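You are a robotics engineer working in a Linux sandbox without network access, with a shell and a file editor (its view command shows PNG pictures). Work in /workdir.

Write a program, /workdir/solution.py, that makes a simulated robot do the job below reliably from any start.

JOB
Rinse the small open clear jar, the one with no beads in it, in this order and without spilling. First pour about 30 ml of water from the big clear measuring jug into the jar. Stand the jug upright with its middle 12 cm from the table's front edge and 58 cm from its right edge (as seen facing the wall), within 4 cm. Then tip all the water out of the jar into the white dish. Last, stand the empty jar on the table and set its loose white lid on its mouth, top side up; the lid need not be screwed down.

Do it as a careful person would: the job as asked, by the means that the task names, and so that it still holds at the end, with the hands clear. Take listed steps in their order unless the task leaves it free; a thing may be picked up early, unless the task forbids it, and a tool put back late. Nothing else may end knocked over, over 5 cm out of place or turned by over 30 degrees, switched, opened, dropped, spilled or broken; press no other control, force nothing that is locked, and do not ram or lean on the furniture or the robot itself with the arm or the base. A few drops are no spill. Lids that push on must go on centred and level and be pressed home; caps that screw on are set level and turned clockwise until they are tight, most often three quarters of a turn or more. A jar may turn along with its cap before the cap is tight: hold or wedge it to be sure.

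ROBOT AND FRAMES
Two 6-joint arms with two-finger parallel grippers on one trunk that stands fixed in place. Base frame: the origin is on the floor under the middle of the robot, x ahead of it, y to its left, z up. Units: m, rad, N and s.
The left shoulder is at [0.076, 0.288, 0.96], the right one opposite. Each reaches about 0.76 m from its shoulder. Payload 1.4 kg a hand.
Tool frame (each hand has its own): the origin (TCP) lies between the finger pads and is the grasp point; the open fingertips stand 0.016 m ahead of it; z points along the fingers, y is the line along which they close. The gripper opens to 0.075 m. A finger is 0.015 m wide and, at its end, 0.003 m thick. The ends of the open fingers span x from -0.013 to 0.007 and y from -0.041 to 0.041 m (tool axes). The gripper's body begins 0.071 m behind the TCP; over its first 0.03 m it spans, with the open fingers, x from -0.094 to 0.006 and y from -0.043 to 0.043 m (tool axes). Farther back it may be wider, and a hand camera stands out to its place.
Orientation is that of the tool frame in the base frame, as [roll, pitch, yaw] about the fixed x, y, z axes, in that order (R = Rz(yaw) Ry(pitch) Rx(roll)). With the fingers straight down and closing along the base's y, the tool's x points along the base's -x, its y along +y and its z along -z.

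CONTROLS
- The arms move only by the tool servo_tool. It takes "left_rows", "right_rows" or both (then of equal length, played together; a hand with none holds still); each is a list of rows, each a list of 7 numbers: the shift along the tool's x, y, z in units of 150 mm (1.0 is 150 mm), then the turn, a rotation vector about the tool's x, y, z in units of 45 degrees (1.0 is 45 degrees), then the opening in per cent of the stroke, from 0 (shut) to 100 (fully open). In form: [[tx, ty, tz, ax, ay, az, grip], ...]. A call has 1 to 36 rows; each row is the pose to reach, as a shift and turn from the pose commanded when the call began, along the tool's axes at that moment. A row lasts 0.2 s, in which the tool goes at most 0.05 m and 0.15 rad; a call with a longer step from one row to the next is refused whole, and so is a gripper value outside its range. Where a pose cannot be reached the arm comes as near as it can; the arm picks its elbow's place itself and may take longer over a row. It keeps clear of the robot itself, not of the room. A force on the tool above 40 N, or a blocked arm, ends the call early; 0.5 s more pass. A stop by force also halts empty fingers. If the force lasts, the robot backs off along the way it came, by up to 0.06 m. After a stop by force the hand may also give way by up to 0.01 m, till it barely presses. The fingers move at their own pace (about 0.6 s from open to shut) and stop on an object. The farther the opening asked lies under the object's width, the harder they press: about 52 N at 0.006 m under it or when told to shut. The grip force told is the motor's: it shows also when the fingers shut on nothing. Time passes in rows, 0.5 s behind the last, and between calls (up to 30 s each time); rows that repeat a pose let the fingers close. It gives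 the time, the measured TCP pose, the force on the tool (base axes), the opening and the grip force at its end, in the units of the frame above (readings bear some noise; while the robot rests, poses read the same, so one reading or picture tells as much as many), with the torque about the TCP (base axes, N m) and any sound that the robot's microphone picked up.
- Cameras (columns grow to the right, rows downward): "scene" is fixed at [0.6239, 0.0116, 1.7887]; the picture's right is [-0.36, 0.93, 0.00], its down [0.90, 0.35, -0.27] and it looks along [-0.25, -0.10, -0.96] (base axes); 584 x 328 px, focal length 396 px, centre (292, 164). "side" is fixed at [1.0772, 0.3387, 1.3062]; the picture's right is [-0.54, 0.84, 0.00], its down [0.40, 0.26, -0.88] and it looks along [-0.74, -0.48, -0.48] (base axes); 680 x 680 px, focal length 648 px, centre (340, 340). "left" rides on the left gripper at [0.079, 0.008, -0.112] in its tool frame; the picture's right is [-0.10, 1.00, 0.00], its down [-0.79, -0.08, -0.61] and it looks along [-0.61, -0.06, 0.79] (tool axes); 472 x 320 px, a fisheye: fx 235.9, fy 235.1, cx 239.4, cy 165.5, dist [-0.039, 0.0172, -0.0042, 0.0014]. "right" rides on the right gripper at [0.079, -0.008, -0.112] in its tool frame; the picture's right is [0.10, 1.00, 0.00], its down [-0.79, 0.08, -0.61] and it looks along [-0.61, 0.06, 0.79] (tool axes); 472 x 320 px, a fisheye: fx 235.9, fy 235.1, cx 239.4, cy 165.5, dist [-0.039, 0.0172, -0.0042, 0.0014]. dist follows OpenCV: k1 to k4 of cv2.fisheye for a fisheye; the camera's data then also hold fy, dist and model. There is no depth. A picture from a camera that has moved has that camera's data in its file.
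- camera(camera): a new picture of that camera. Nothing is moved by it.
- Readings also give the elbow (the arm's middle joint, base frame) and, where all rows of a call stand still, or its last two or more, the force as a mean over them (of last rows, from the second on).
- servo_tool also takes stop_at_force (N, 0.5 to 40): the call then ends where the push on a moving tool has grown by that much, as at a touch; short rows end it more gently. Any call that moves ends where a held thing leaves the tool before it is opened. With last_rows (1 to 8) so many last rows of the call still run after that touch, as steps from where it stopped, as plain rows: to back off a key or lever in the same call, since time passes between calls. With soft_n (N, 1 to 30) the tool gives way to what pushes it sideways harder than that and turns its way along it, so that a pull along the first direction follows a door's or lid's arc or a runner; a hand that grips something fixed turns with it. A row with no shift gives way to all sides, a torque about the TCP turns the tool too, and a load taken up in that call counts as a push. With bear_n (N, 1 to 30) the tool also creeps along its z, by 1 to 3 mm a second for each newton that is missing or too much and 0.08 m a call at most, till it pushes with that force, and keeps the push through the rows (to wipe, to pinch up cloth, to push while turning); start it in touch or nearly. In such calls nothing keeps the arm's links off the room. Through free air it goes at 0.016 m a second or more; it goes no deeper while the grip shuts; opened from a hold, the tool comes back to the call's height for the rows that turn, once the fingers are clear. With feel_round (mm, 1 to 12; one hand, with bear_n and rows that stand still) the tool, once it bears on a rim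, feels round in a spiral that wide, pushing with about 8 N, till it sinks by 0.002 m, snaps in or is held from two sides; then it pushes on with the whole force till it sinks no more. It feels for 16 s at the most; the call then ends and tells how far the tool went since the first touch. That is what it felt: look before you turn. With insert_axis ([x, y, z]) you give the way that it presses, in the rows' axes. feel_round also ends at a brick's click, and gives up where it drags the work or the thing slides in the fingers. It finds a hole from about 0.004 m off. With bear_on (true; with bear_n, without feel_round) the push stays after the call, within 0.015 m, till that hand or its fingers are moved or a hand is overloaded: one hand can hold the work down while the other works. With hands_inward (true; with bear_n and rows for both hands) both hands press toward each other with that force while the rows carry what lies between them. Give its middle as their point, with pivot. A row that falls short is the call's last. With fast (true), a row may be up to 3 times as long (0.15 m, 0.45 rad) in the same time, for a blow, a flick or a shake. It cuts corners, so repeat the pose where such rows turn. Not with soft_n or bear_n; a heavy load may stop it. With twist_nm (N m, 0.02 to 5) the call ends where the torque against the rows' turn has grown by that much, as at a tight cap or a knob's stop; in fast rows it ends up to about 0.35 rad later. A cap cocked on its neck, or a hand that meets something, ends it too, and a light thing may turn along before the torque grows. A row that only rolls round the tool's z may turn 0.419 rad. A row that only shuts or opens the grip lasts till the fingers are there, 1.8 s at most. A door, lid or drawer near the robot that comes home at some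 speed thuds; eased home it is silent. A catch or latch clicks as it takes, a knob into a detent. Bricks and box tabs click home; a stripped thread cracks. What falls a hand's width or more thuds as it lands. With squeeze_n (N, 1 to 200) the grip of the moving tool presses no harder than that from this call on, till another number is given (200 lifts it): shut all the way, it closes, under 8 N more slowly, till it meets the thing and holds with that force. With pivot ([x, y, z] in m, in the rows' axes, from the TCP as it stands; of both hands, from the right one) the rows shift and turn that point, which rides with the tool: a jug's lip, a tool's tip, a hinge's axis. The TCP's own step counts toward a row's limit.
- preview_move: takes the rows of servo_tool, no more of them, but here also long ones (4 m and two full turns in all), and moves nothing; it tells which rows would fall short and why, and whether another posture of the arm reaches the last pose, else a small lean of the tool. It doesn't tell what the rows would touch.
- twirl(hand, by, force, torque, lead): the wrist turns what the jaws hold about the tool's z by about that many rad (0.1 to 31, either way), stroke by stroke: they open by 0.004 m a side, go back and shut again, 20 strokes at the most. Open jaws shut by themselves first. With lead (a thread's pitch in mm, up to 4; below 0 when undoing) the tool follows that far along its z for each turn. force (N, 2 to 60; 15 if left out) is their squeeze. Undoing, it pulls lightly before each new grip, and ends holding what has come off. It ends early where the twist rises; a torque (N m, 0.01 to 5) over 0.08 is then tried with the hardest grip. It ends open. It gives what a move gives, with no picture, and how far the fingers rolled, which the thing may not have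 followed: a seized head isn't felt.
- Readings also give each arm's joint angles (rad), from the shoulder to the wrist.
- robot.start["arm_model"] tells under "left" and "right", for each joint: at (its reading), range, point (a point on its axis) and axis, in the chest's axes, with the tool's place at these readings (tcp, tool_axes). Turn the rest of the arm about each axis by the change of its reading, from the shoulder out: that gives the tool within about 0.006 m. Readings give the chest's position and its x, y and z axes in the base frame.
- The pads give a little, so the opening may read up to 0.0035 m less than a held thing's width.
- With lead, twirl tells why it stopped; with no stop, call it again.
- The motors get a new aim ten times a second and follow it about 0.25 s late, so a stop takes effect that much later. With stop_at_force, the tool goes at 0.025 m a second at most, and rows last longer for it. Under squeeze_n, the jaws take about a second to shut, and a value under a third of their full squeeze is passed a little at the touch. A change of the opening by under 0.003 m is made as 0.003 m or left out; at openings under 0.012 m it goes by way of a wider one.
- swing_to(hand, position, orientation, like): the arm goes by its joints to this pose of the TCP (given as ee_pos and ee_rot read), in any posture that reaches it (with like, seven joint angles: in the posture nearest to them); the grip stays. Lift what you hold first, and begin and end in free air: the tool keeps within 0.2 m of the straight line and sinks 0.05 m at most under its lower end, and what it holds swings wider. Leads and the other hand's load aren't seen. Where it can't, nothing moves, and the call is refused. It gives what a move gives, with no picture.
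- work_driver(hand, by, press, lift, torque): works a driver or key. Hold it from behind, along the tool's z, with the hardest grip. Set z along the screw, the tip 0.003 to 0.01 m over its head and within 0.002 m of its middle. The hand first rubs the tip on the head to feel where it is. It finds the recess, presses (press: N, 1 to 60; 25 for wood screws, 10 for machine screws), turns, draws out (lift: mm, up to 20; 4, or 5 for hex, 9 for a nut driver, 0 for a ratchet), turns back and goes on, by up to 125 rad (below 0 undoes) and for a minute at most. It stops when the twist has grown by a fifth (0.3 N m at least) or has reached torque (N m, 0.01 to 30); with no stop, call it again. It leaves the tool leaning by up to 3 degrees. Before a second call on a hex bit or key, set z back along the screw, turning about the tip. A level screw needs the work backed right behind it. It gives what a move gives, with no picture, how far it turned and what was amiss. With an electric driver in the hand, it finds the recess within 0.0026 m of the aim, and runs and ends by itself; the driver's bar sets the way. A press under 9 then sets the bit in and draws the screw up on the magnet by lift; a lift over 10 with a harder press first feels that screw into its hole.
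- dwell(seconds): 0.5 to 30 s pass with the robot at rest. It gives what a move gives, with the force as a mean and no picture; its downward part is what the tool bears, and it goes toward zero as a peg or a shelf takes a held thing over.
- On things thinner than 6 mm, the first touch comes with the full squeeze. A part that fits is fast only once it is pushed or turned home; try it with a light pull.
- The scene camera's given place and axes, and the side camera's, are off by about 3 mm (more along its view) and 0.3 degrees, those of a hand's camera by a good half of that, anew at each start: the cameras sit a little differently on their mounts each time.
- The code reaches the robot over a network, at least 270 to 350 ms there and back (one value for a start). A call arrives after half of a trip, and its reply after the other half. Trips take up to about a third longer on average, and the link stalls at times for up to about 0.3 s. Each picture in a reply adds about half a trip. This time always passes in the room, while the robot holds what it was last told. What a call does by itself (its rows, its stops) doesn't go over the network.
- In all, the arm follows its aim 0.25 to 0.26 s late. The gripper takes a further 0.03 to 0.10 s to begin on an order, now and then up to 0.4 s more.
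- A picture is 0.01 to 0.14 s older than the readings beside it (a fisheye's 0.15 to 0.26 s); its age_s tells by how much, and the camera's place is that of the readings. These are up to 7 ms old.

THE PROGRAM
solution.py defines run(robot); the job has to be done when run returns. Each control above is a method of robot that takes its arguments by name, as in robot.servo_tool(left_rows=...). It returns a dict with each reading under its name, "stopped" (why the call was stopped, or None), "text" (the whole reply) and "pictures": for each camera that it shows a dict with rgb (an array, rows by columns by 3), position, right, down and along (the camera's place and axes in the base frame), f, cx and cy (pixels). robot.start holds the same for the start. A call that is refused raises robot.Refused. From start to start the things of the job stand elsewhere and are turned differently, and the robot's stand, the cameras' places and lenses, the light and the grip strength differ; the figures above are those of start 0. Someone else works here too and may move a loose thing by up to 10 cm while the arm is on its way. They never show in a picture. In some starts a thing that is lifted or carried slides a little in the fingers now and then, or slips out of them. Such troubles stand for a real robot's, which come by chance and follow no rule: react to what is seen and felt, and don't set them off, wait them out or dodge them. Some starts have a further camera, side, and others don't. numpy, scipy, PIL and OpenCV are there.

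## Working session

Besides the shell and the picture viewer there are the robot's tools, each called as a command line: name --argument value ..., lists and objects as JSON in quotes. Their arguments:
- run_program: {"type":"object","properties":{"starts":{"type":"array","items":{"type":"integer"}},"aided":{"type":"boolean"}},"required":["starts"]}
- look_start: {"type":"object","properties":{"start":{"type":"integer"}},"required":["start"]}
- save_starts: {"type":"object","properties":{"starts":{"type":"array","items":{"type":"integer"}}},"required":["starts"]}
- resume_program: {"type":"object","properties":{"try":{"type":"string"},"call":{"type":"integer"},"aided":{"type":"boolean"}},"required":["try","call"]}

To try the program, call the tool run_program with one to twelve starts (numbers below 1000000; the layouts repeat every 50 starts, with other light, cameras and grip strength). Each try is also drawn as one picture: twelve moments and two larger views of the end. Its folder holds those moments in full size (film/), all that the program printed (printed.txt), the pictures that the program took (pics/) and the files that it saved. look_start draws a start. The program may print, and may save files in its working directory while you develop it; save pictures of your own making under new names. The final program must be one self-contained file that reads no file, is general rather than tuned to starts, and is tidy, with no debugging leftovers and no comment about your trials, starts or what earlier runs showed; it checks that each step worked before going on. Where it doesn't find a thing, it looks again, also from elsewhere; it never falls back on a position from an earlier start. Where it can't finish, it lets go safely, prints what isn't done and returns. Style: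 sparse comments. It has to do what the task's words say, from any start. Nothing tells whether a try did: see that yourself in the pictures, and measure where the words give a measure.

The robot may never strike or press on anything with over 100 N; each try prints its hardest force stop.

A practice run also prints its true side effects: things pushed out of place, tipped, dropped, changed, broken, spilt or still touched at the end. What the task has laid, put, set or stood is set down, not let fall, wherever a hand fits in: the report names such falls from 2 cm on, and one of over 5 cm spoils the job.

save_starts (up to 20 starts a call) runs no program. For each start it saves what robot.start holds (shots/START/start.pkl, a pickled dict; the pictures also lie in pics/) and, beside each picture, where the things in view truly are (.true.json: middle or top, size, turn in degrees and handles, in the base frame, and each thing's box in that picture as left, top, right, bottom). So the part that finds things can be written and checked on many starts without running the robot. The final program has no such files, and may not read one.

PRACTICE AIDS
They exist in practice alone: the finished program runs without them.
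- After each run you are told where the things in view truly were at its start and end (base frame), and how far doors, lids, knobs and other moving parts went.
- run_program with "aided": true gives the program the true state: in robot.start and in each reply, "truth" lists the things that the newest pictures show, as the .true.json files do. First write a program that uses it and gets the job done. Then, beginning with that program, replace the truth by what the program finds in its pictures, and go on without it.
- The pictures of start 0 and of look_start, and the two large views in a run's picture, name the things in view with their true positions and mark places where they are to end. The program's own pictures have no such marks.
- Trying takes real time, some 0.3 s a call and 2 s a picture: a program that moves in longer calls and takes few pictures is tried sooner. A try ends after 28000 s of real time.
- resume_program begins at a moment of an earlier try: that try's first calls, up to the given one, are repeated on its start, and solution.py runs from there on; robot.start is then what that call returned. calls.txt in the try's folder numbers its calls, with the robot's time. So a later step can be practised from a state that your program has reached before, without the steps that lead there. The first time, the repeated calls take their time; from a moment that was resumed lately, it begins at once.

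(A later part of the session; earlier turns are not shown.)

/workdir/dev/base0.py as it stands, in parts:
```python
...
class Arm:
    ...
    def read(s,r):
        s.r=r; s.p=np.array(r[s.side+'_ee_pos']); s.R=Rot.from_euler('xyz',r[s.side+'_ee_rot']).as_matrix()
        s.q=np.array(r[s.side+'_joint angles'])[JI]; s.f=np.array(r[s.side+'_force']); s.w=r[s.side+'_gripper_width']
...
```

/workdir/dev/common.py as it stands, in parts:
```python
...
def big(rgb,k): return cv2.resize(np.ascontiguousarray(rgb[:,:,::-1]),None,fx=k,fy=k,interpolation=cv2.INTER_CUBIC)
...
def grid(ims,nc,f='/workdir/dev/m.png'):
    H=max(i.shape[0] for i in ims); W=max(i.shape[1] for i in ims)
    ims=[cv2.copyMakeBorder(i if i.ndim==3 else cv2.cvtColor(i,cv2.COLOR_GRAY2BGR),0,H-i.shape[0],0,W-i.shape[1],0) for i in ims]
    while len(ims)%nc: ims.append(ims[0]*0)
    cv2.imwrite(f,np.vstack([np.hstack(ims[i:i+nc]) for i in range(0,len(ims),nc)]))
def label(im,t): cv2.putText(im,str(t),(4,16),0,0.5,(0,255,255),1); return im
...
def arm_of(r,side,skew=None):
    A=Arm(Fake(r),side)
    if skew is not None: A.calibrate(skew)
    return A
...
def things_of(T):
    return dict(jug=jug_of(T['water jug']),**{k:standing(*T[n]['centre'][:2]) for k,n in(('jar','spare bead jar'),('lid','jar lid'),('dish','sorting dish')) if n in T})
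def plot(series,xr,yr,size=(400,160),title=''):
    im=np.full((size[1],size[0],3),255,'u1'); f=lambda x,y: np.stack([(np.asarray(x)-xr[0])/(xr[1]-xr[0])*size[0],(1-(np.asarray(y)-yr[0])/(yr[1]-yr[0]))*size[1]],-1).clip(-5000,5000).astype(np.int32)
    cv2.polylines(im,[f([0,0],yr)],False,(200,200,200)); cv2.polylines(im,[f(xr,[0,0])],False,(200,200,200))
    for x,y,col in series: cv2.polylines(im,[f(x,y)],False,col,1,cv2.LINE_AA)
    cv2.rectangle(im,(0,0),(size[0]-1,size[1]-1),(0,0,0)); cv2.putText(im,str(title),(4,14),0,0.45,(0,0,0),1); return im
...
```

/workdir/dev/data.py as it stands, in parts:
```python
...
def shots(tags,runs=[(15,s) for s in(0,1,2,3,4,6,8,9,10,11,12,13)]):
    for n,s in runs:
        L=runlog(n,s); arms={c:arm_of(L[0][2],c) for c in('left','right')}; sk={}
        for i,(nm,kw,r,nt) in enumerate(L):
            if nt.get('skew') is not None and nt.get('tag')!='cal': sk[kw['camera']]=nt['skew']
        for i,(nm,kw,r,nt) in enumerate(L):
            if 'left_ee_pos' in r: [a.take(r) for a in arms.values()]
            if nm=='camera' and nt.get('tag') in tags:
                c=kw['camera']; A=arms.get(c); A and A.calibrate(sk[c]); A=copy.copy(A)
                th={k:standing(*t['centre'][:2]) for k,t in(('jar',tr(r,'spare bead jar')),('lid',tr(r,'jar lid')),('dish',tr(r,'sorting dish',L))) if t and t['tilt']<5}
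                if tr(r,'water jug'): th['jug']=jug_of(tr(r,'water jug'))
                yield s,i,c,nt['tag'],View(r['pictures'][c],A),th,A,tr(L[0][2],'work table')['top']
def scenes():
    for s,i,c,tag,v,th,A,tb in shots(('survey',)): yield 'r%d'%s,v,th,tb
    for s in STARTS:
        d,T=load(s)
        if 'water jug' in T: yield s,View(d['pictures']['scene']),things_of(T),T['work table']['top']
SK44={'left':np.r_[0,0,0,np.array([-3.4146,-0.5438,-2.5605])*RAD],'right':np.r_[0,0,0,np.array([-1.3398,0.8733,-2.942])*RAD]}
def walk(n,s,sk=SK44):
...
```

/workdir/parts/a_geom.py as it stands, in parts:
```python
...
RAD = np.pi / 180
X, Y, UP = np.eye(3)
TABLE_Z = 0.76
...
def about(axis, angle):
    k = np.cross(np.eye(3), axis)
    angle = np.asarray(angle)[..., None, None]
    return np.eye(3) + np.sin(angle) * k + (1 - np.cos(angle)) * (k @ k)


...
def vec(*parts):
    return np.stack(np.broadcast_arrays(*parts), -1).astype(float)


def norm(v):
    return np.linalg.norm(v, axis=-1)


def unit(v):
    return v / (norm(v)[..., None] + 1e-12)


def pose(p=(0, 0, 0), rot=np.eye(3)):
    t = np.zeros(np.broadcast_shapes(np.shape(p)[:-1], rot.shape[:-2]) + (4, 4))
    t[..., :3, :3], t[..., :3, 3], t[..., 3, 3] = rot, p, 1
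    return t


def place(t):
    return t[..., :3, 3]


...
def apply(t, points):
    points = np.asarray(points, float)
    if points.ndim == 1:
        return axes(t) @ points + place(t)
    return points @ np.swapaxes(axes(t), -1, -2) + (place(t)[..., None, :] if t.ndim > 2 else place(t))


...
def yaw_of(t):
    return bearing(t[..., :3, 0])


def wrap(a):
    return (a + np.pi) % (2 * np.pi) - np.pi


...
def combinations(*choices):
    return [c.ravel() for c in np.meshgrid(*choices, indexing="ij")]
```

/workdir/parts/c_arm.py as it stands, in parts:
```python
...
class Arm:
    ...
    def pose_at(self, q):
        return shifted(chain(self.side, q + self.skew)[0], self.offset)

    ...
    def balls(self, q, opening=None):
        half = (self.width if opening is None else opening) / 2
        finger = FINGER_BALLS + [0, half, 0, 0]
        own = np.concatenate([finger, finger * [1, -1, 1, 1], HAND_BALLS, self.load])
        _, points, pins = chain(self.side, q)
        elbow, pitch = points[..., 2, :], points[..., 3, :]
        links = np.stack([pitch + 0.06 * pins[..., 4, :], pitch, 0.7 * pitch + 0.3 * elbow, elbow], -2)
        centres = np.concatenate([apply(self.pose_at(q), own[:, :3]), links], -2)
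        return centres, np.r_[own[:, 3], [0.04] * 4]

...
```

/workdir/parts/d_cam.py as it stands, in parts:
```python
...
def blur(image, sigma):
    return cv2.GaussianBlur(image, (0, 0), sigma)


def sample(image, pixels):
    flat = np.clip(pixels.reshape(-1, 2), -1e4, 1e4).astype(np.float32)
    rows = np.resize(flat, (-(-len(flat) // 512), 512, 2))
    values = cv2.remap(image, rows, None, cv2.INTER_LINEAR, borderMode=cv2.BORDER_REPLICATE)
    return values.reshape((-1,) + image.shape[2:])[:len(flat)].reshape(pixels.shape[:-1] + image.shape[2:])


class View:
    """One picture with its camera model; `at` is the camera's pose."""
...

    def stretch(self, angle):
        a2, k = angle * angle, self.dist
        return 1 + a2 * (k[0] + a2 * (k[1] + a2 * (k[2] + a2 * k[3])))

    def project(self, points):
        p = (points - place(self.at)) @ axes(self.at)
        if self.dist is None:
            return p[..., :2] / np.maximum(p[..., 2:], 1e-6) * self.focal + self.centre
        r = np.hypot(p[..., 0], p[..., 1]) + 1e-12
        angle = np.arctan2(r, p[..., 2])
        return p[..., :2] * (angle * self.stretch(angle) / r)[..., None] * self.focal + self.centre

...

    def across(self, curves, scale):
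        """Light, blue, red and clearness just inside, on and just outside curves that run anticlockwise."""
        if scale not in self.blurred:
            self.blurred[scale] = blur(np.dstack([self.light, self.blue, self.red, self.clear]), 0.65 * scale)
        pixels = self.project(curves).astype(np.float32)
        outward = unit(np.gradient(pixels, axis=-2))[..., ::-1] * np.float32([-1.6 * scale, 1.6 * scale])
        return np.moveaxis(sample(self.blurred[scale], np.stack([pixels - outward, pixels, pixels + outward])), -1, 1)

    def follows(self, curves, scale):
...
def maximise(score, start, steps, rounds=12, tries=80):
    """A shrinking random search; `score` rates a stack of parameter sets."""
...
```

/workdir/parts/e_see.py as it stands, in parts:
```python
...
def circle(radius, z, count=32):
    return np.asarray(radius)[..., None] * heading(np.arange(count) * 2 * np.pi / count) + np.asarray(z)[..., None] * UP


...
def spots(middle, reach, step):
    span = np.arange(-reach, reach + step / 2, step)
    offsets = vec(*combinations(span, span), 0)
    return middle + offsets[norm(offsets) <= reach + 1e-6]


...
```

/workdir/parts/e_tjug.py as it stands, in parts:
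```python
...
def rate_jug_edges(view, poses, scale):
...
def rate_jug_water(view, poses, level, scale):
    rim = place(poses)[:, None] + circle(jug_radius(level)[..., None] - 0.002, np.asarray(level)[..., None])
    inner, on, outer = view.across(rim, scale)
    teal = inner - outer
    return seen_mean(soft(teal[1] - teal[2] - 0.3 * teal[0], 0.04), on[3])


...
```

View /workdir/dev/m.png

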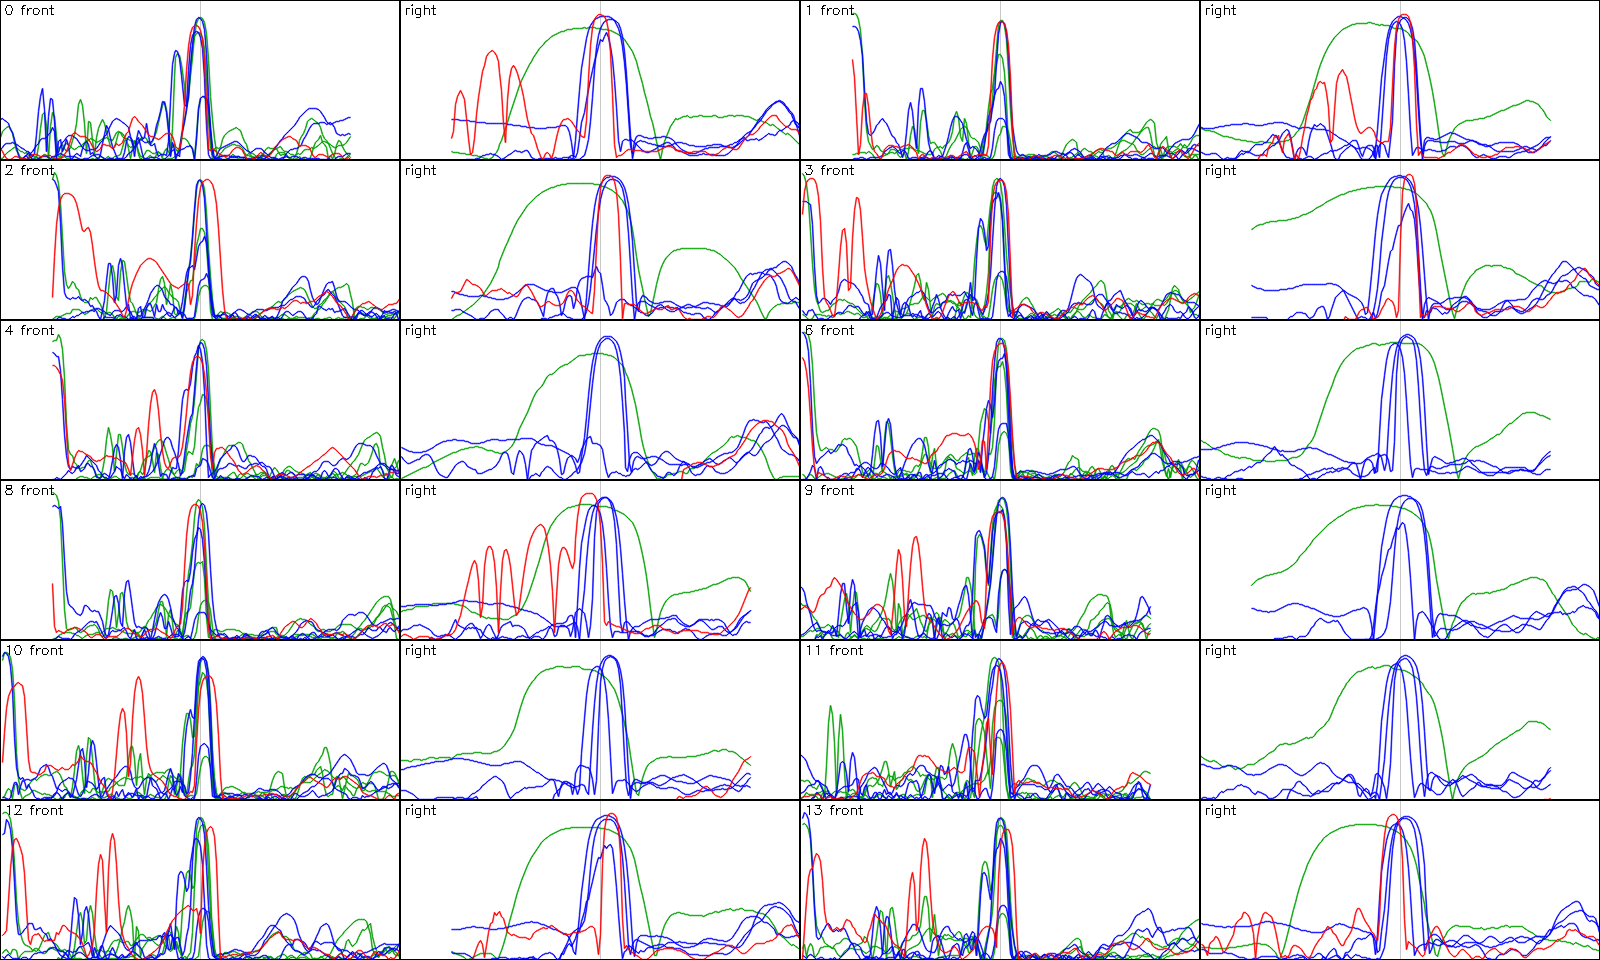

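```bash
cd /workdir; python3 - <<'E'
s=open('parts/d_cam.py').read()
s=s.replace('''    def stretch(self, angle):''','''    def mask_balls(self, centres, radii):
        sizes = radii * self.focal[0] / norm(centres - place(self.at))
        ahead = (centres - place(self.at)) @ self.at[:3, 2] > radii
        for pixel, size in zip(self.project(centres)[ahead].clip(-1e4, 1e4), sizes[ahead]):
            cv2.circle(self.clear, (int(pixel[0]), int(pixel[1])), int(size) + 2, 0, -1)

    def stretch(self, angle):''')
s=s.replace('''    def across(self, curves, scale):
        """Light, blue, red and clearness just inside, on and just outside curves that run anticlockwise."""
        if scale not in self.blurred:
            self.blurred[scale] = blur(np.dstack([self.light, self.blue, self.red, self.clear]), 0.65 * scale)
        pixels = self.project(curves).astype(np.float32)
        outward = unit(np.gradient(pixels, axis=-2))[..., ::-1] * np.float32([-1.6 * scale, 1.6 * scale])
        return np.moveaxis(sample(self.blurred[scale], np.stack([pixels - outward, pixels, pixels + outward])), -1, 1)
''','''    def read(self, pixels, scale):
        """Light, blue, red and clearness at the pixels."""
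        if scale not in self.blurred:
            self.blurred[scale] = blur(np.dstack([self.light, self.blue, self.red, self.clear]), 0.65 * scale)
        return np.moveaxis(sample(self.blurred[scale], pixels), -1, 0)

    def across(self, curves, scale):
        """Reads just inside, on and just outside curves that run anticlockwise."""
        pixels = self.project(curves).astype(np.float32)
        outward = unit(np.gradient(pixels, axis=-2))[..., ::-1] * np.float32([-1.6 * scale, 1.6 * scale])
        return [self.read(pixels + side * outward, scale) for side in (-1, 0, 1)]
''')
open('parts/d_cam.py','w').write(s)
s=open('parts/c_arm.py').read()
s=s.replace('''        links = np.stack([pitch + 0.06 * pins[..., 4, :], pitch, 0.7 * pitch + 0.3 * elbow, elbow], -2)
        centres = np.concatenate([apply(self.pose_at(q), own[:, :3]), links], -2)
        return centres, np.r_[own[:, 3], [0.04] * 4]''','''        links = [pitch + 0.06 * pins[..., 4, :]] + [pitch + share * (elbow - pitch) for share in (0, 0.25, 0.5, 0.75, 1)]
        centres = np.concatenate([apply(self.pose_at(q), own[:, :3]), np.stack(links, -2)], -2)
        return centres, np.r_[own[:, 3], [0.04] * len(links)]''')
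open('parts/c_arm.py','w').write(s)
s=open('dev/data.py').read()
s=s.replace('''                yield s,i,c,nt['tag'],View(r['pictures'][c],A),th,A,''','''                v=View(r['pictures'][c],A)
                for a in arms.values():
                    if a.side!=c: v.mask_balls(*a.balls(a.q))
                yield s,i,c,nt['tag'],v,th,A,''')
s=s.replace('''        if 'water jug' in T: yield s,View(d['pictures']['scene']),things_of(T),T['work table']['top']''','''        v=View(d['pictures']['scene'])
        for side in('left','right'): a=arm_of(d,side); v.mask_balls(*a.balls(a.q))
        if 'water jug' in T: yield s,v,things_of(T),T['work table']['top']''')
s=s.replace("for s,i,c,tag,v,th,A,tb in shots(('survey',)): yield 'r%d'%s,v,th,tb","for s,i,c,tag,v,th,A,tb in shots(('survey','busy')): yield '%s%d'%(tag[0],s),v,th,tb")
open('dev/data.py','w').write(s)
E
cat > dev/t.py <<'E'
exec(open('dev/data.py').read())
import time
# name: radius and height of the inside, radius of the table round it, colour against the table
LOOKS = {"jar": (0.008, 0.025, 0.04, (-0.17, 0.0, 0.0)), "lid": (0.012, 0.012, 0.033, (0.16, -0.01, 0.01)),
         "dish": (0.022, 0.012, 0.053, (-0.05, -0.06, 0.04)), "jug": (0.034, 0.035, 0.09, (-0.19, 0.06, -0.05))}
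def tint(view,name,feet):
    radius,z,around,look=LOOKS[name]
    inside=view.read(view.project(feet[:,None]+np.concatenate([circle(radius,z,12),circle(radius/2,z,6)])),1.5)
    table=view.read(view.project(feet[:,None]+circle(around,0.0,20)),1.5)
    return np.median(inside,-1)-np.median(table,-1),inside,table
R=dict(jar=rate_jar,lid=rate_lid,dish=rate_dish,jug=lambda v,f,s:rate_jug_water(v,pose(f),0.037,s))
out={k:[] for k in R}
for s,v,th,tb in scenes():
    fr=tb[0]-0.4; ri=tb[1]-0.75
    for k in R:
        if k not in th: continue
        p=place(th[k]); f=spots(p,0.014,0.002); sc=R[k](v,f,1.0); b=f[np.argmax(sc)][None]
        t,ins,tab=tint(v,k,b)
        if ins[3].min()<0.9: continue
        out[k].append([sc.max(),*t[:3,0],np.std(ins[0]),np.mean(np.abs(tab[0]-np.median(tab[0])).clip(0,.2))])
for k,o in out.items(): o=np.array(o); print(k,len(o)); print(np.percentile(o,[0,5,50,95,100],axis=0).round(3))
E
time python3 dev/t.py
```

```text
jar 79
[[ 0.188 -0.234 -0.008 -0.011  0.004  0.01 ]
 [ 0.309 -0.198 -0.002 -0.007  0.005  0.015]
 [ 0.497 -0.139  0.004 -0.002  0.012  0.028]
 [ 0.684 -0.08   0.01   0.002  0.04   0.07 ]
 [ 0.793  0.406  0.014  0.008  0.225  0.2  ]]
lid 74
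[[ 0.209 -0.877 -0.023 -0.001  0.001  0.015]
 [ 0.626  0.221 -0.021  0.002  0.003  0.02 ]
 [ 0.676  0.253 -0.014  0.006  0.006  0.034]
 [ 0.703  0.299 -0.009  0.012  0.012  0.063]
 [ 0.708  0.309 -0.004  0.015  0.551  0.125]]
dish 82
[[ 0.236 -0.067 -0.073  0.011  0.019  0.022]
 [ 0.296 -0.036 -0.069  0.022  0.024  0.029]
 [ 0.525  0.011 -0.059  0.037  0.037  0.045]
 [ 0.605  0.15  -0.035  0.046  0.057  0.071]
 [ 0.633  0.163 -0.018  0.048  0.063  0.075]]
jug 73
[[ 0.518 -0.274  0.02  -0.061  0.013  0.034]
 [ 0.539 -0.266  0.035 -0.059  0.015  0.039]
 [ 0.606 -0.212  0.058 -0.054  0.039  0.054]
 [ 0.841 -0.157  0.066 -0.031  0.067  0.088]
 [ 0.853 -0.143  0.068 -0.022  0.072  0.097]]
real	0m0.976s
user	0m1.069s
sys	0m0.095s
```

```bash
cd /workdir; cat > dev/t.py <<'E'
exec(open('dev/data.py').read())
import time
LOOKS = {"jar": (0.008, 0.025, 0.04, (-0.14, 0.0, 0.0)), "lid": (0.012, 0.012, 0.033, (0.25, -0.01, 0.01)),
         "dish": (0.022, 0.012, 0.053, (0.04, -0.05, 0.035)), "jug": (0.034, 0.035, 0.09, (-0.21, 0.05, -0.045))}
def unlike(view,name,feet):
    radius,z,around,look=LOOKS[name]
    inside=view.read(view.project(feet[:,None]+np.concatenate([circle(radius,z,12),circle(radius/2,z,6)])),1.5)
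    table=view.read(view.project(feet[:,None]+circle(around,0.0,20)),1.5)
    tint=(np.median(inside,-1)-np.median(table,-1))[:3].T
    return (norm((tint-look)/[0.12,0.03,0.025])-0.8).clip(0)
R=dict(jar=rate_jar,lid=rate_lid,dish=rate_dish,jug=lambda v,f,s:rate_jug_water(v,pose(f),0.037,s))
out={k:[] for k in R}
for s,v,th,tb in scenes():
    fr=tb[0]-0.4; ri=tb[1]-0.75
    feet=vec(*combinations(np.arange(fr+0.015,fr+0.42,0.003),np.arange(-0.5,0.5,0.003)),TABLE_Z)
    for k in R:
        if k not in th: continue
        p=place(th[k]); sc=R[k](v,feet,1.0); top=np.argsort(-sc)[:3000]; f=feet[top]; sc=sc[top]-0.25*unlike(v,k,f)
        near=norm(f-p)<0.02; t=sc[near].max() if near.any() else -1; j=np.argmax(np.where(norm(f-p)>0.035,sc,-9))
        out[k].append((t,sc[j]))
        if t-sc[j]<0.12: print(s,k,'%.2f %.2f'%(t,sc[j]),(f[j]-[fr,tb[1],0])[:2].round(2),'clear %.1f'%v.read(v.project(p),1.5)[3])
for k,o in out.items(): o=np.array(o); print(k,len(o),np.percentile(o,[0,5,50,95,100],axis=0).round(2).T)
E
time python3 dev/t.py
```

```text
b0 dish -0.28 -0.07 [ 0.26 -0.14] clear 0.0
b1 jar 0.15 0.17 [ 0.04 -0.05] clear 1.0
s2 lid 0.63 0.56 [ 0.4  -0.33] clear 1.0
b2 lid 0.62 0.57 [ 0.4  -0.33] clear 1.0
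b2 lid -1.00 0.54 [ 0.4  -0.33] clear 0.0
s3 lid 0.68 0.59 [ 0.39 -0.33] clear 1.0
b3 lid 0.68 0.59 [ 0.39 -0.33] clear 1.0
b3 jar 0.29 0.28 [ 0.35 -0.4 ] clear 0.5
b3 lid 0.35 0.58 [ 0.39 -0.33] clear 0.1
b4 jar 0.31 0.21 [ 0.14 -0.29] clear 1.0
b4 jug -0.84 0.34 [0.34 0.36] clear 0.0
b4 jar 0.14 0.21 [ 0.38 -0.31] clear 0.0
b6 jar 0.00 0.18 [ 0.36 -0.41] clear 0.0
b6 lid -1.00 0.48 [ 0.4  -0.34] clear 0.0
b6 lid -1.00 0.48 [ 0.4  -0.33] clear 0.0
b8 jar 0.24 0.13 [0.04 0.02] clear 1.0
s9 lid 0.64 0.54 [ 0.39 -0.33] clear 1.0
b9 jar 0.38 0.38 [ 0.14 -0.09] clear 1.0
b9 lid 0.64 0.55 [ 0.39 -0.33] clear 1.0
b9 dish 0.26 0.17 [0.42 0.47] clear 1.0
b9 lid -1.00 0.54 [ 0.39 -0.33] clear 0.0
b9 dish 0.21 0.16 [0.42 0.47] clear 1.0
b10 jug -1.00 0.33 [ 0.34 -0.58] clear 0.0
b10 jar 0.00 0.29 [ 0.24 -0.01] clear 0.0
b11 lid -1.00 0.46 [0.23 0.09] clear 0.0
b12 jug -0.55 0.33 [0.32 0.31] clear 0.0
b12 jar 0.30 0.41 [0.09 0.1 ] clear 1.0
b12 lid -0.21 0.40 [ 0.41 -0.32] clear 1.0
b13 lid 0.68 0.63 [ 0.2  -0.38] clear 1.0
b13 jug -1.00 0.36 [0.32 0.29] clear 0.0
b13 lid -1.00 0.41 [ 0.41 -0.33] clear 0.0
2 lid 0.62 0.55 [ 0.4  -0.33] clear 1.0
3 jar 0.48 0.46 [0.09 0.45] clear 1.0
3 lid 0.68 0.58 [ 0.39 -0.33] clear 1.0
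3 jug 0.56 0.46 [0.3 0.3] clear 1.0
4 jar 0.43 0.35 [ 0.21 -0.35] clear 1.0
9 jar 0.46 0.40 [0.09 0.32] clear 1.0
9 lid 0.64 0.55 [ 0.39 -0.33] clear 1.0
9 dish 0.18 0.17 [0.42 0.47] clear 1.0
10 lid 0.66 0.54 [ 0.02 -0.57] clear 1.0
14 jar 0.18 0.24 [0.19 0.35] clear 1.0
14 jug 0.53 0.44 [0.31 0.29] clear 1.0
16 jug 0.57 0.49 [0.31 0.29] clear 1.0
19 lid 0.65 0.56 [ 0.4  -0.33] clear 1.0
24 jar 0.38 0.27 [0.09 0.47] clear 1.0
26 jug 0.60 0.66 [ 0.17 -0.52] clear 1.0
27 jar 0.21 0.37 [ 0.04 -0.52] clear 1.0
28 jar 0.40 0.30 [ 0.25 -0.42] clear 1.0
42 jar 0.21 0.24 [ 0.13 -0.47] clear 1.0
43 lid 0.69 0.58 [ 0.39 -0.33] clear 1.0
43 jug 0.56 0.47 [0.31 0.29] clear 1.0
45 jar 0.29 0.21 [0.24 0.44] clear 1.0
47 dish 0.30 0.20 [0.41 0.46] clear 1.0
48 lid 0.71 0.62 [ 0.39 -0.33] clear 1.0
jar 85 [[0.   0.18 0.46 0.68 0.78]
 [0.04 0.06 0.21 0.36 0.46]]
lid 85 [[-1.   -1.    0.67  0.7   0.71]
 [ 0.32  0.36  0.46  0.58  0.63]]
dish 85 [[-0.28  0.24  0.49  0.58  0.62]
 [-0.11 -0.1   0.04  0.17  0.2 ]]
jug 85 [[-1.    0.52  0.6   0.83  0.84]
 [ 0.21  0.28  0.38  0.49  0.66]]
real	1m9.632s
user	1m8.128s
sys	0m10.347s
```

```bash
cd /workdir; cat > dev/t.py <<'E'
exec(open('dev/data.py').read())
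LOOKS = {"jar": (0.008, 0.025, 0.04, (-0.14, 0.0, 0.0)), "lid": (0.012, 0.012, 0.033, (0.25, -0.01, 0.01)),
         "dish": (0.022, 0.012, 0.053, (0.04, -0.05, 0.035)), "jug": (0.034, 0.035, 0.09, (-0.21, 0.05, -0.045))}
def tint(view,name,feet):
    radius,z,around,look=LOOKS[name]
    inside=view.read(view.project(feet[:,None]+np.concatenate([circle(radius,z,12),circle(radius/2,z,6)])),1.5)
    table=view.read(view.project(feet[:,None]+circle(around,0.0,20)),1.5)
    med=lambda a: np.nanmedian(np.where(a[3]>0.9,a[:3],np.nan),-1)
    return med(inside)-med(table),inside,table
R=dict(jar=rate_jar,lid=rate_lid,dish=rate_dish,jug=lambda v,f,s:rate_jug_water(v,pose(f),0.037,s))
out={}
for s,i,c,tag,v,th,A,tb in shots(('jar','lid','dish','watch','jug','cal')):
    for k in R:
        if k not in th: continue
        p=place(th[k]); f=spots(p,0.01,0.002); sc=R[k](v,f,1.0); b=f[np.argmax(sc)][None]
        if norm(p-place(v.at))>0.45 or v.read(v.project(p+circle(0.03,0.02,8)),1.5)[3].min()<0.9: continue
        t,ins,tab=tint(v,k,b)
        out.setdefault((k,tag if tag==k or (tag,k)==('watch','jar') else 'other'),[]).append([sc.max(),*t[:3,0],np.std(ins[0]),np.mean(np.abs(tab[0]-np.median(tab[0])).clip(0,.2))])
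for k,o in sorted(out.items()): o=np.array(o); print(k,len(o)); print(np.percentile(o,[0,50,100],axis=0).round(3))
E
time python3 dev/t.py
```

```text
('dish', 'dish') 10
[[ 0.538 -0.115 -0.067  0.036  0.064  0.066]
 [ 0.571 -0.1   -0.06   0.038  0.074  0.08 ]
 [ 0.604 -0.056 -0.056  0.044  0.09   0.089]]
('dish', 'other') 39
[[-0.025 -0.575 -0.064  0.012  0.045  0.054]
 [ 0.479 -0.031 -0.056  0.036  0.098  0.074]
 [ 0.615  0.076 -0.016  0.044  0.206  0.122]]
('jar', 'jar') 22
[[-0.146 -0.127 -0.024 -0.007  0.009  0.038]
 [ 0.134 -0.011  0.003 -0.001  0.015  0.053]
 [ 0.537  0.03   0.012  0.016  0.108  0.072]]
('jar', 'other') 23
[[ 0.188 -0.152 -0.008 -0.012  0.01   0.024]
 [ 0.436 -0.075  0.006 -0.004  0.078  0.045]
 [ 0.562  0.013  0.015  0.003  0.117  0.088]]
('jar', 'watch') 11
[[-0.107 -0.1   -0.017 -0.007  0.012  0.035]
 [ 0.206 -0.063  0.003 -0.001  0.018  0.058]
 [ 0.517  0.029  0.011  0.009  0.063  0.084]]
('jug', 'jug') 24
[[ 0.469 -0.236  0.013 -0.036  0.012  0.054]
 [ 0.573 -0.177  0.027 -0.025  0.033  0.069]
 [ 0.629 -0.116  0.042 -0.015  0.077  0.105]]
('jug', 'other') 17
[[-0.105 -0.318  0.015 -0.038  0.025  0.038]
 [ 0.582 -0.171  0.026 -0.025  0.052  0.075]
 [ 0.639  0.124  0.043 -0.016  0.156  0.113]]
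('lid', 'lid') 12
[[ 0.574  0.145 -0.024  0.     0.009  0.08 ]
 [ 0.626  0.199 -0.008  0.003  0.019  0.087]
 [ 0.649  0.234 -0.006  0.015  0.034  0.115]]
('lid', 'other') 36
[[ 0.125  0.053 -0.021  0.001  0.003  0.038]
 [ 0.624  0.226 -0.01   0.003  0.008  0.076]
 [ 0.719  0.307 -0.003  0.011  0.119  0.111]]
real	0m1.667s
user	0m1.746s
sys	0m0.124s
```

```bash
cd /workdir; cat > dev/t.py <<'E'
exec(open('dev/data.py').read())
ims=[]
for s,i,c,tag,v,th,A,tb in shots(('jar','watch'),[(15,s) for s in(0,1,3,6,9,10,12,13)]):
    if 'jar' not in th: continue
    p=place(th['jar']); u=v.project(p+UP*0.03); r=48
    crop=cv2.getRectSubPix(v.rgb,(2*r,2*r),(float(u[0]),float(u[1]))).astype(float); m=np.median(crop)
    im=big(np.clip((crop-m)*2.5+140,0,255).astype('u1'),3); ims.append(label(im,'%d %s %s'%(s,c,tag)))
grid(ims,6)
E
time python3 dev/t.py
```

```text
real	0m0.443s
user	0m0.578s
sys	0m0.067s
```

View /workdir/dev/m.png

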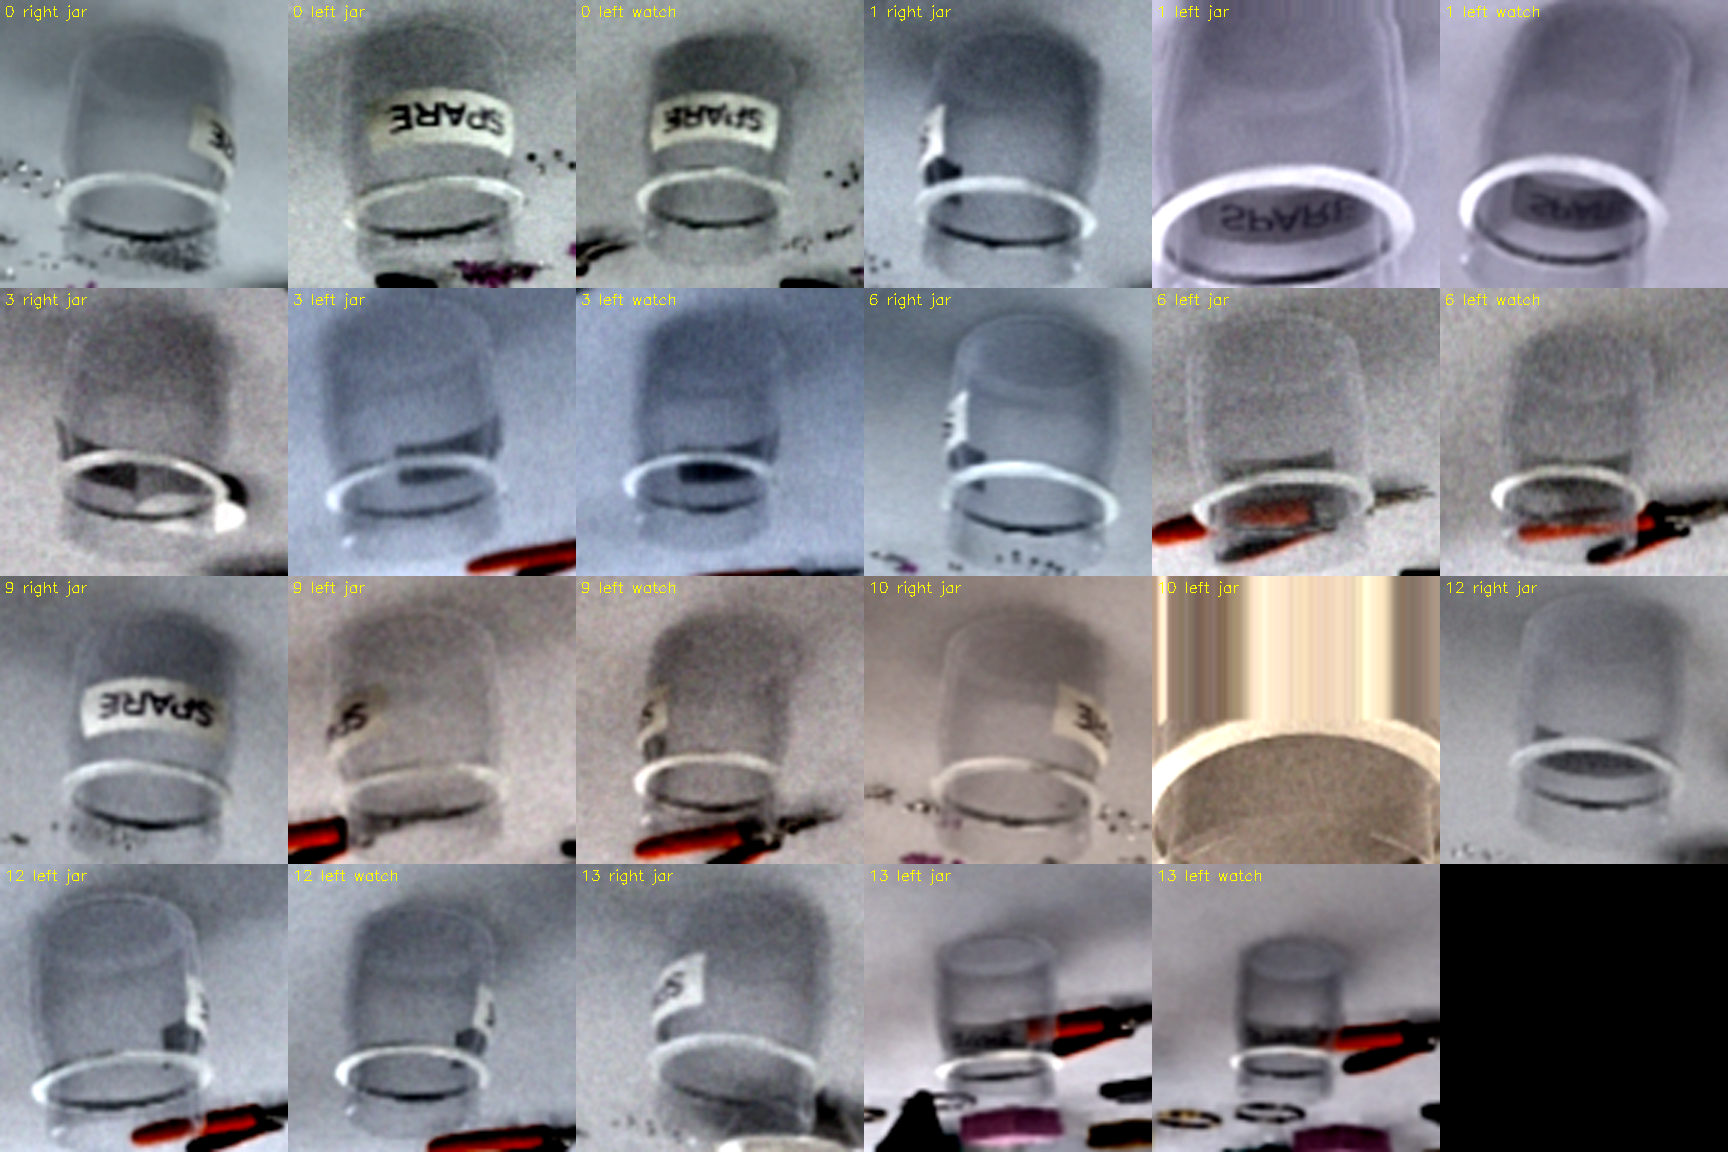

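```bash
cd /workdir; cat > dev/t.py <<'E'
exec(open('dev/data.py').read())
ims=[];ref=None; dif=[]
for i,c,v,th,arms in walk(12,44):
    if c!='left' or i<29: continue
    if i not in(33,39,45,48,51,54,57,60,63,66,72,76): continue
    p=place(th['jar']); u=v.project(p+UP*0.04); r=45
    g=lambda a: cv2.getRectSubPix(a,(2*r,2*r),(float(u[0]),float(u[1]))).astype(float)[::-1,::-1]
    crop=g(v.rgb); m=np.median(crop)
    ims.append(label(big(np.clip((crop-m)*2.5+140,0,255).astype('u1'),3),i))
    t=g(blur(v.blue-v.red,1.0)); 
    if ref is None: ref=t
    dif.append(cv2.resize(np.clip(80+(t-ref)*1200,0,255).astype('u1'),None,fx=3,fy=3))
grid(ims[:6]+dif[:6]+ims[6:]+dif[6:],6)
E
time python3 dev/t.py; grep -v '^ ' runs/012_start44/printed.txt | tail -32 | cut -c1-110
```

```text
skew [-3.4146 -0.5438 -2.5605] [-3.3603 -0.3972 -2.5937]
skew [-1.3398  0.8733 -2.942 ] [-1.2927  0.3963 -3.0136]
18 in r t44.4 dp [-1.3 -0.9 -0.9] dq [-0.07 -0.02  0.29 -0.15 -0.03 -0.08] bias [ 0.   0.  -0.1 -0.2  0.1  0. 
21 bear r t48.6 dp [2.3 0.4 2.5] dq [-0.12 -0.09 -0.36  0.02  0.33  0.16] bias [ 0.   0.  -0.1 -0.2  0.1  0. ]
22 lift r t50.6 dp [4.7 0.1 6.3] dq [-0.22 -0.31 -0.79  0.18  0.35  0.34] bias [ 0.   0.  -0.1 -0.2  0.1  0. ]
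6.1814844555909065
24 35 r t57.5 dp [1.1 1.4 2.7] dq [-0.16 -0.15 -0.3  -0.06  0.39  0.09] bias [ 0.1  0.1 -0.  -0.2 -0.1  0. ] m
view ease 0.8824461361641139 [0.4049 0.1058 0.8354]
28 57 r t69.5 dp [-0.4  0.   3. ] dq [ 0.07 -0.38 -0.16  0.28 -0.03  0.11] bias [ 0.   0.2 -0.  -0.2 -0.  -0. 
e [ 2.2823 -3.3542 -0.8515]
30 align r t71.3 dp [0.3 0.4 3.5] dq [-0.02 -0.38 -0.25  0.2   0.05 -0.02] bias [ 0.   0.2 -0.  -0.2 -0.  -0. 
e [-0.8462 -1.4873 -1.4785]
32 align r t73.0 dp [1.3 0.3 3.3] dq [-0.13 -0.07 -0.63  0.44  0.06  0.04] bias [ 0.   0.2 -0.  -0.2 -0.  -0. 
37 1.5 r t75.7 dp [-1.1 -1.8  3.9] dq [-0.1  -1.02  0.55 -0.03  0.07  0.03] bias [ 0.   0.2 -0.  -0.2 -0.  -0.
40 3.0 r t77.5 dp [-0.5 -1.4  3.6] dq [-0.1  -0.64  0.1   0.26  0.    0.06] bias [ 0.   0.2 -0.  -0.2 -0.  -0.
43 3.4 r t79.4 dp [-0.1 -0.7  4.5] dq [-0.06 -0.47 -0.35  0.55  0.04  0.08] bias [ 0.   0.2 -0.  -0.2 -0.  -0.
46 3.8 r t81.3 dp [ 0.6 -0.8  4. ] dq [-0.12 -0.53 -0.13  0.21 -0.04  0.09] bias [ 0.   0.2 -0.  -0.2 -0.  -0.
49 4.2 r t83.1 dp [-0.1 -1.   3.2] dq [-0.15 -0.25 -0.36  0.57  0.12  0.02] bias [ 0.   0.2 -0.  -0.2 -0.  -0.
52 4.6 r t85.0 dp [-0.1 -0.5  3.8] dq [-0.09 -0.53 -0.1   0.25  0.12  0.06] bias [ 0.   0.2 -0.  -0.2 -0.  -0.
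55 5.0 r t86.9 dp [ 0.1 -0.3  3.1] dq [-0.08 -0.39 -0.12  0.19  0.09  0.06] bias [ 0.   0.2 -0.  -0.2 -0.  -0.
58 5.4 r t88.8 dp [-0.6 -0.4  3.4] dq [-0.   -0.46 -0.09  0.29  0.05  0.05] bias [ 0.   0.2 -0.  -0.2 -0.  -0.
61 5.8 r t90.7 dp [-0.2 -0.7  3.1] dq [-0.12 -0.43 -0.06  0.24  0.2   0.11] bias [ 0.   0.2 -0.  -0.2 -0.  -0.
64 6.2 r t92.5 dp [ 0.1 -0.1  3.1] dq [-0.04 -0.47 -0.02  0.05  0.06  0.04] bias [ 0.   0.2 -0.  -0.2 -0.  -0.
67 6.6 r t94.5 dp [-0.4  0.4  4. ] dq [ 0.03 -0.51 -0.15  0.18  0.15  0.03] bias [ 0.   0.2 -0.  -0.2 -0.  -0.
70 7.0 r t96.4 dp [ 0.2 -0.   3.8] dq [-0.06 -0.24 -0.53  0.51  0.11  0.07] bias [ 0.   0.2 -0.  -0.2 -0.  -0.
[-2.79 -2.43 -0.85  0.96  0.96  0.96  0.96  0.96  0.85  0.9   0.96  0.96  0.96  0.96  0.96  0.3  -1.19 -3.48]
83 down r t118.9 dp [2.3 0.6 3.6] dq [ 0.03 -0.39 -0.34  0.17  0.02 -0.03] bias [ 0.   0.3  0.5 -0.3 -0.2  0. 
84 unload r t121.3 dp [-3.3 -1.2 -4.1] dq [-0.1   0.56  0.76 -0.94 -0.07 -0.07] bias [ 0.   0.3  0.5 -0.3 -0.2
real	0m0.486s
user	0m0.609s
sys	0m0.077s
```

View /workdir/dev/m.png

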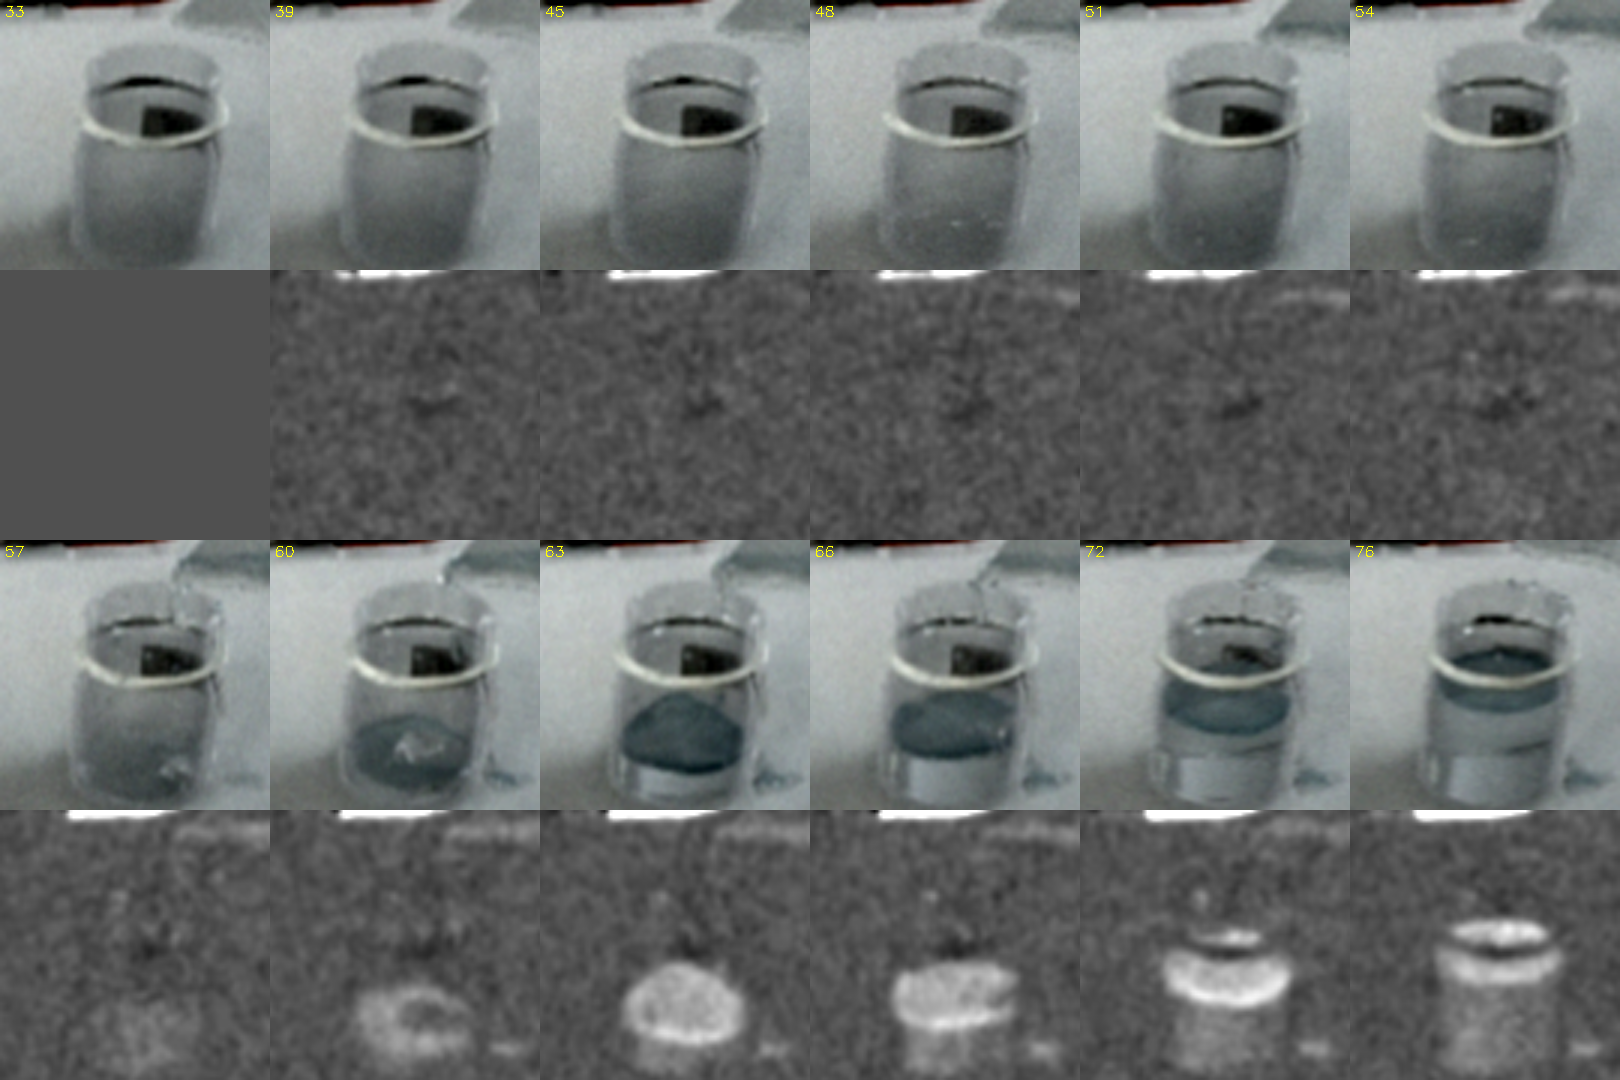

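```bash
cd /workdir; cat > dev/t.py <<'E'
exec(open('dev/data.py').read())
import time
W=np.array([1,0.7,0.8,0.8])
D={}
for s,i,c,tag,v,th,A,tb in shots(('survey','jug')): D.setdefault(s,[]).append((c,v,th['jug']))
ims=[]; yaws=np.arange(0,360,3)*RAD
for s,vs in D.items():
    t0=time.time(); profs=[]; fits=[]
    for c,v,J in vs:
        f=spots(place(J)+[0.02,0.01,0],0.1,0.004); p=f[np.argmax(rate_jug_water(v,pose(f),0.037,2.0))]
        x=np.r_[p,0.037]
        for sc in(2.0,1.0):
            x,b=maximise(lambda x: 0.7*rate_jug_water(v,pose(x[:,:3]),x[:,3],sc)+rate_jug_edges(v,pose(x[:,:3]),sc)[:,:3]@W[:3]-0.02*((x[:,2]-TABLE_Z)/0.005)**2,x,np.array([.002,.002,.001,.003])*sc,10,60)
        prof=rate_jug_edges(v,pose(x[:3],about(UP,yaw_of(J)+yaws)),1.5)@W; profs.append(prof-np.median(prof)); fits.append(x)
    tot=sum(profs); k=np.argmax(tot); rest=tot[np.abs(wrap(yaws-yaws[k]))>20*RAD].max(); o=[]
    for (c,v,J),x in zip(vs,fits):
        y=np.r_[x,yaw_of(J)+yaws[k]]; mk=lambda x: pose(x[...,:3],about(UP,x[...,4]))
        y,b=maximise(lambda x: 0.7*rate_jug_water(v,mk(x),x[:,3],1.0)+rate_jug_edges(v,mk(x),1.0)@W-0.02*((x[:,2]-TABLE_Z)/0.005)**2,y,[.0015,.0015,.001,.002,0.04],12,70)
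        o.append('%s %s l%.0f y%.1f s%.2f'%(c[0],np.round((y[:3]-place(J))*1e3).astype(int),y[3]*1e3,wrap(y[4]-yaw_of(J))/RAD,b))
    print(s,'yaw %d %.2f %.2f'%(wrap(yaws[k])/RAD,tot[k],rest),' | '.join(o),'%.1fs'%(time.time()-t0))
    o=np.argsort(wrap(yaws)); ims.append(plot([(wrap(yaws)[o]/RAD,p[o],col) for p,col in zip(profs+[tot],[(0,0,255),(255,0,0),(0,160,0),(0,0,0)])],(-180,180),(-.15,.7),title=s))
grid(ims,4)
E
time python3 dev/t.py
```

```text
0 yaw 0 0.69 0.16 s [-2  1  2] l37 y-0.6 s1.56 | r [ 0  2 -3] l37 y3.8 s1.26 | r [ 2  1 -2] l36 y-1.3 s1.29 0.3s
1 yaw 0 0.86 0.24 s [-2  1  1] l41 y0.8 s1.59 | r [ 2 -2  3] l42 y-0.2 s1.29 | r [ 2 -3  1] l40 y0.3 s1.18 0.3s
2 yaw 0 0.51 0.17 s [2 4 3] l36 y0.1 s1.54 | r [ 1  3 -1] l34 y-0.2 s1.11 | r [-1  1 -2] l32 y-1.4 s1.28 0.3s
3 yaw 0 0.74 0.22 s [-1  6  2] l39 y-1.6 s1.65 | r [ 1  1 -3] l32 y1.1 s1.18 | r [1 0 0] l34 y2.4 s1.18 0.3s
4 yaw 0 0.65 0.36 s [-2 -2  2] l36 y2.5 s1.89 | r [-1  1  1] l35 y1.5 s1.09 | r [-1  2 -2] l37 y-1.5 s1.24 0.3s
6 yaw 2 0.43 0.20 s [-3  3  3] l44 y-2.8 s1.39 | r [-3  0  4] l41 y3.1 s1.19 | r [-1  2  0] l36 y-1.7 s1.27 0.2s
8 yaw 0 0.65 0.13 s [-3 -9  3] l40 y1.3 s1.64 | r [ 3  1 -2] l41 y-3.2 s1.11 | r [ 5  0 -1] l37 y1.3 s1.10 0.3s
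9 yaw 0 0.60 0.27 s [-2  4  1] l37 y-1.1 s1.57 | r [2 2 0] l36 y-2.6 s1.21 | r [ 3  2 -1] l37 y1.1 s1.37 0.3s
10 yaw 0 0.52 0.12 s [  5 -10   2] l34 y1.5 s1.77 | r [4 1 1] l36 y-3.0 s1.19 | r [ 3  2 -1] l32 y-0.1 s1.14 0.3s
11 yaw 0 0.94 0.21 s [-1  0  3] l21 y0.4 s1.80 | r [-2  0  1] l33 y1.6 s1.16 | r [-4  1  1] l32 y-1.0 s1.29 0.3s
12 yaw -3 0.69 0.16 s [6 8 2] l40 y-3.5 s1.69 | r [ 0  2 -3] l38 y-1.8 s1.21 | r [ 0  2 -2] l39 y-2.3 s1.31 0.3s
13 yaw 0 0.62 0.16 s [ 4 -7  2] l41 y-2.5 s1.67 | r [1 1 0] l38 y0.6 s1.26 | r [ 0  3 -2] l39 y-3.5 s1.34 0.3s
real	0m3.718s
user	0m3.529s
sys	0m0.380s
```

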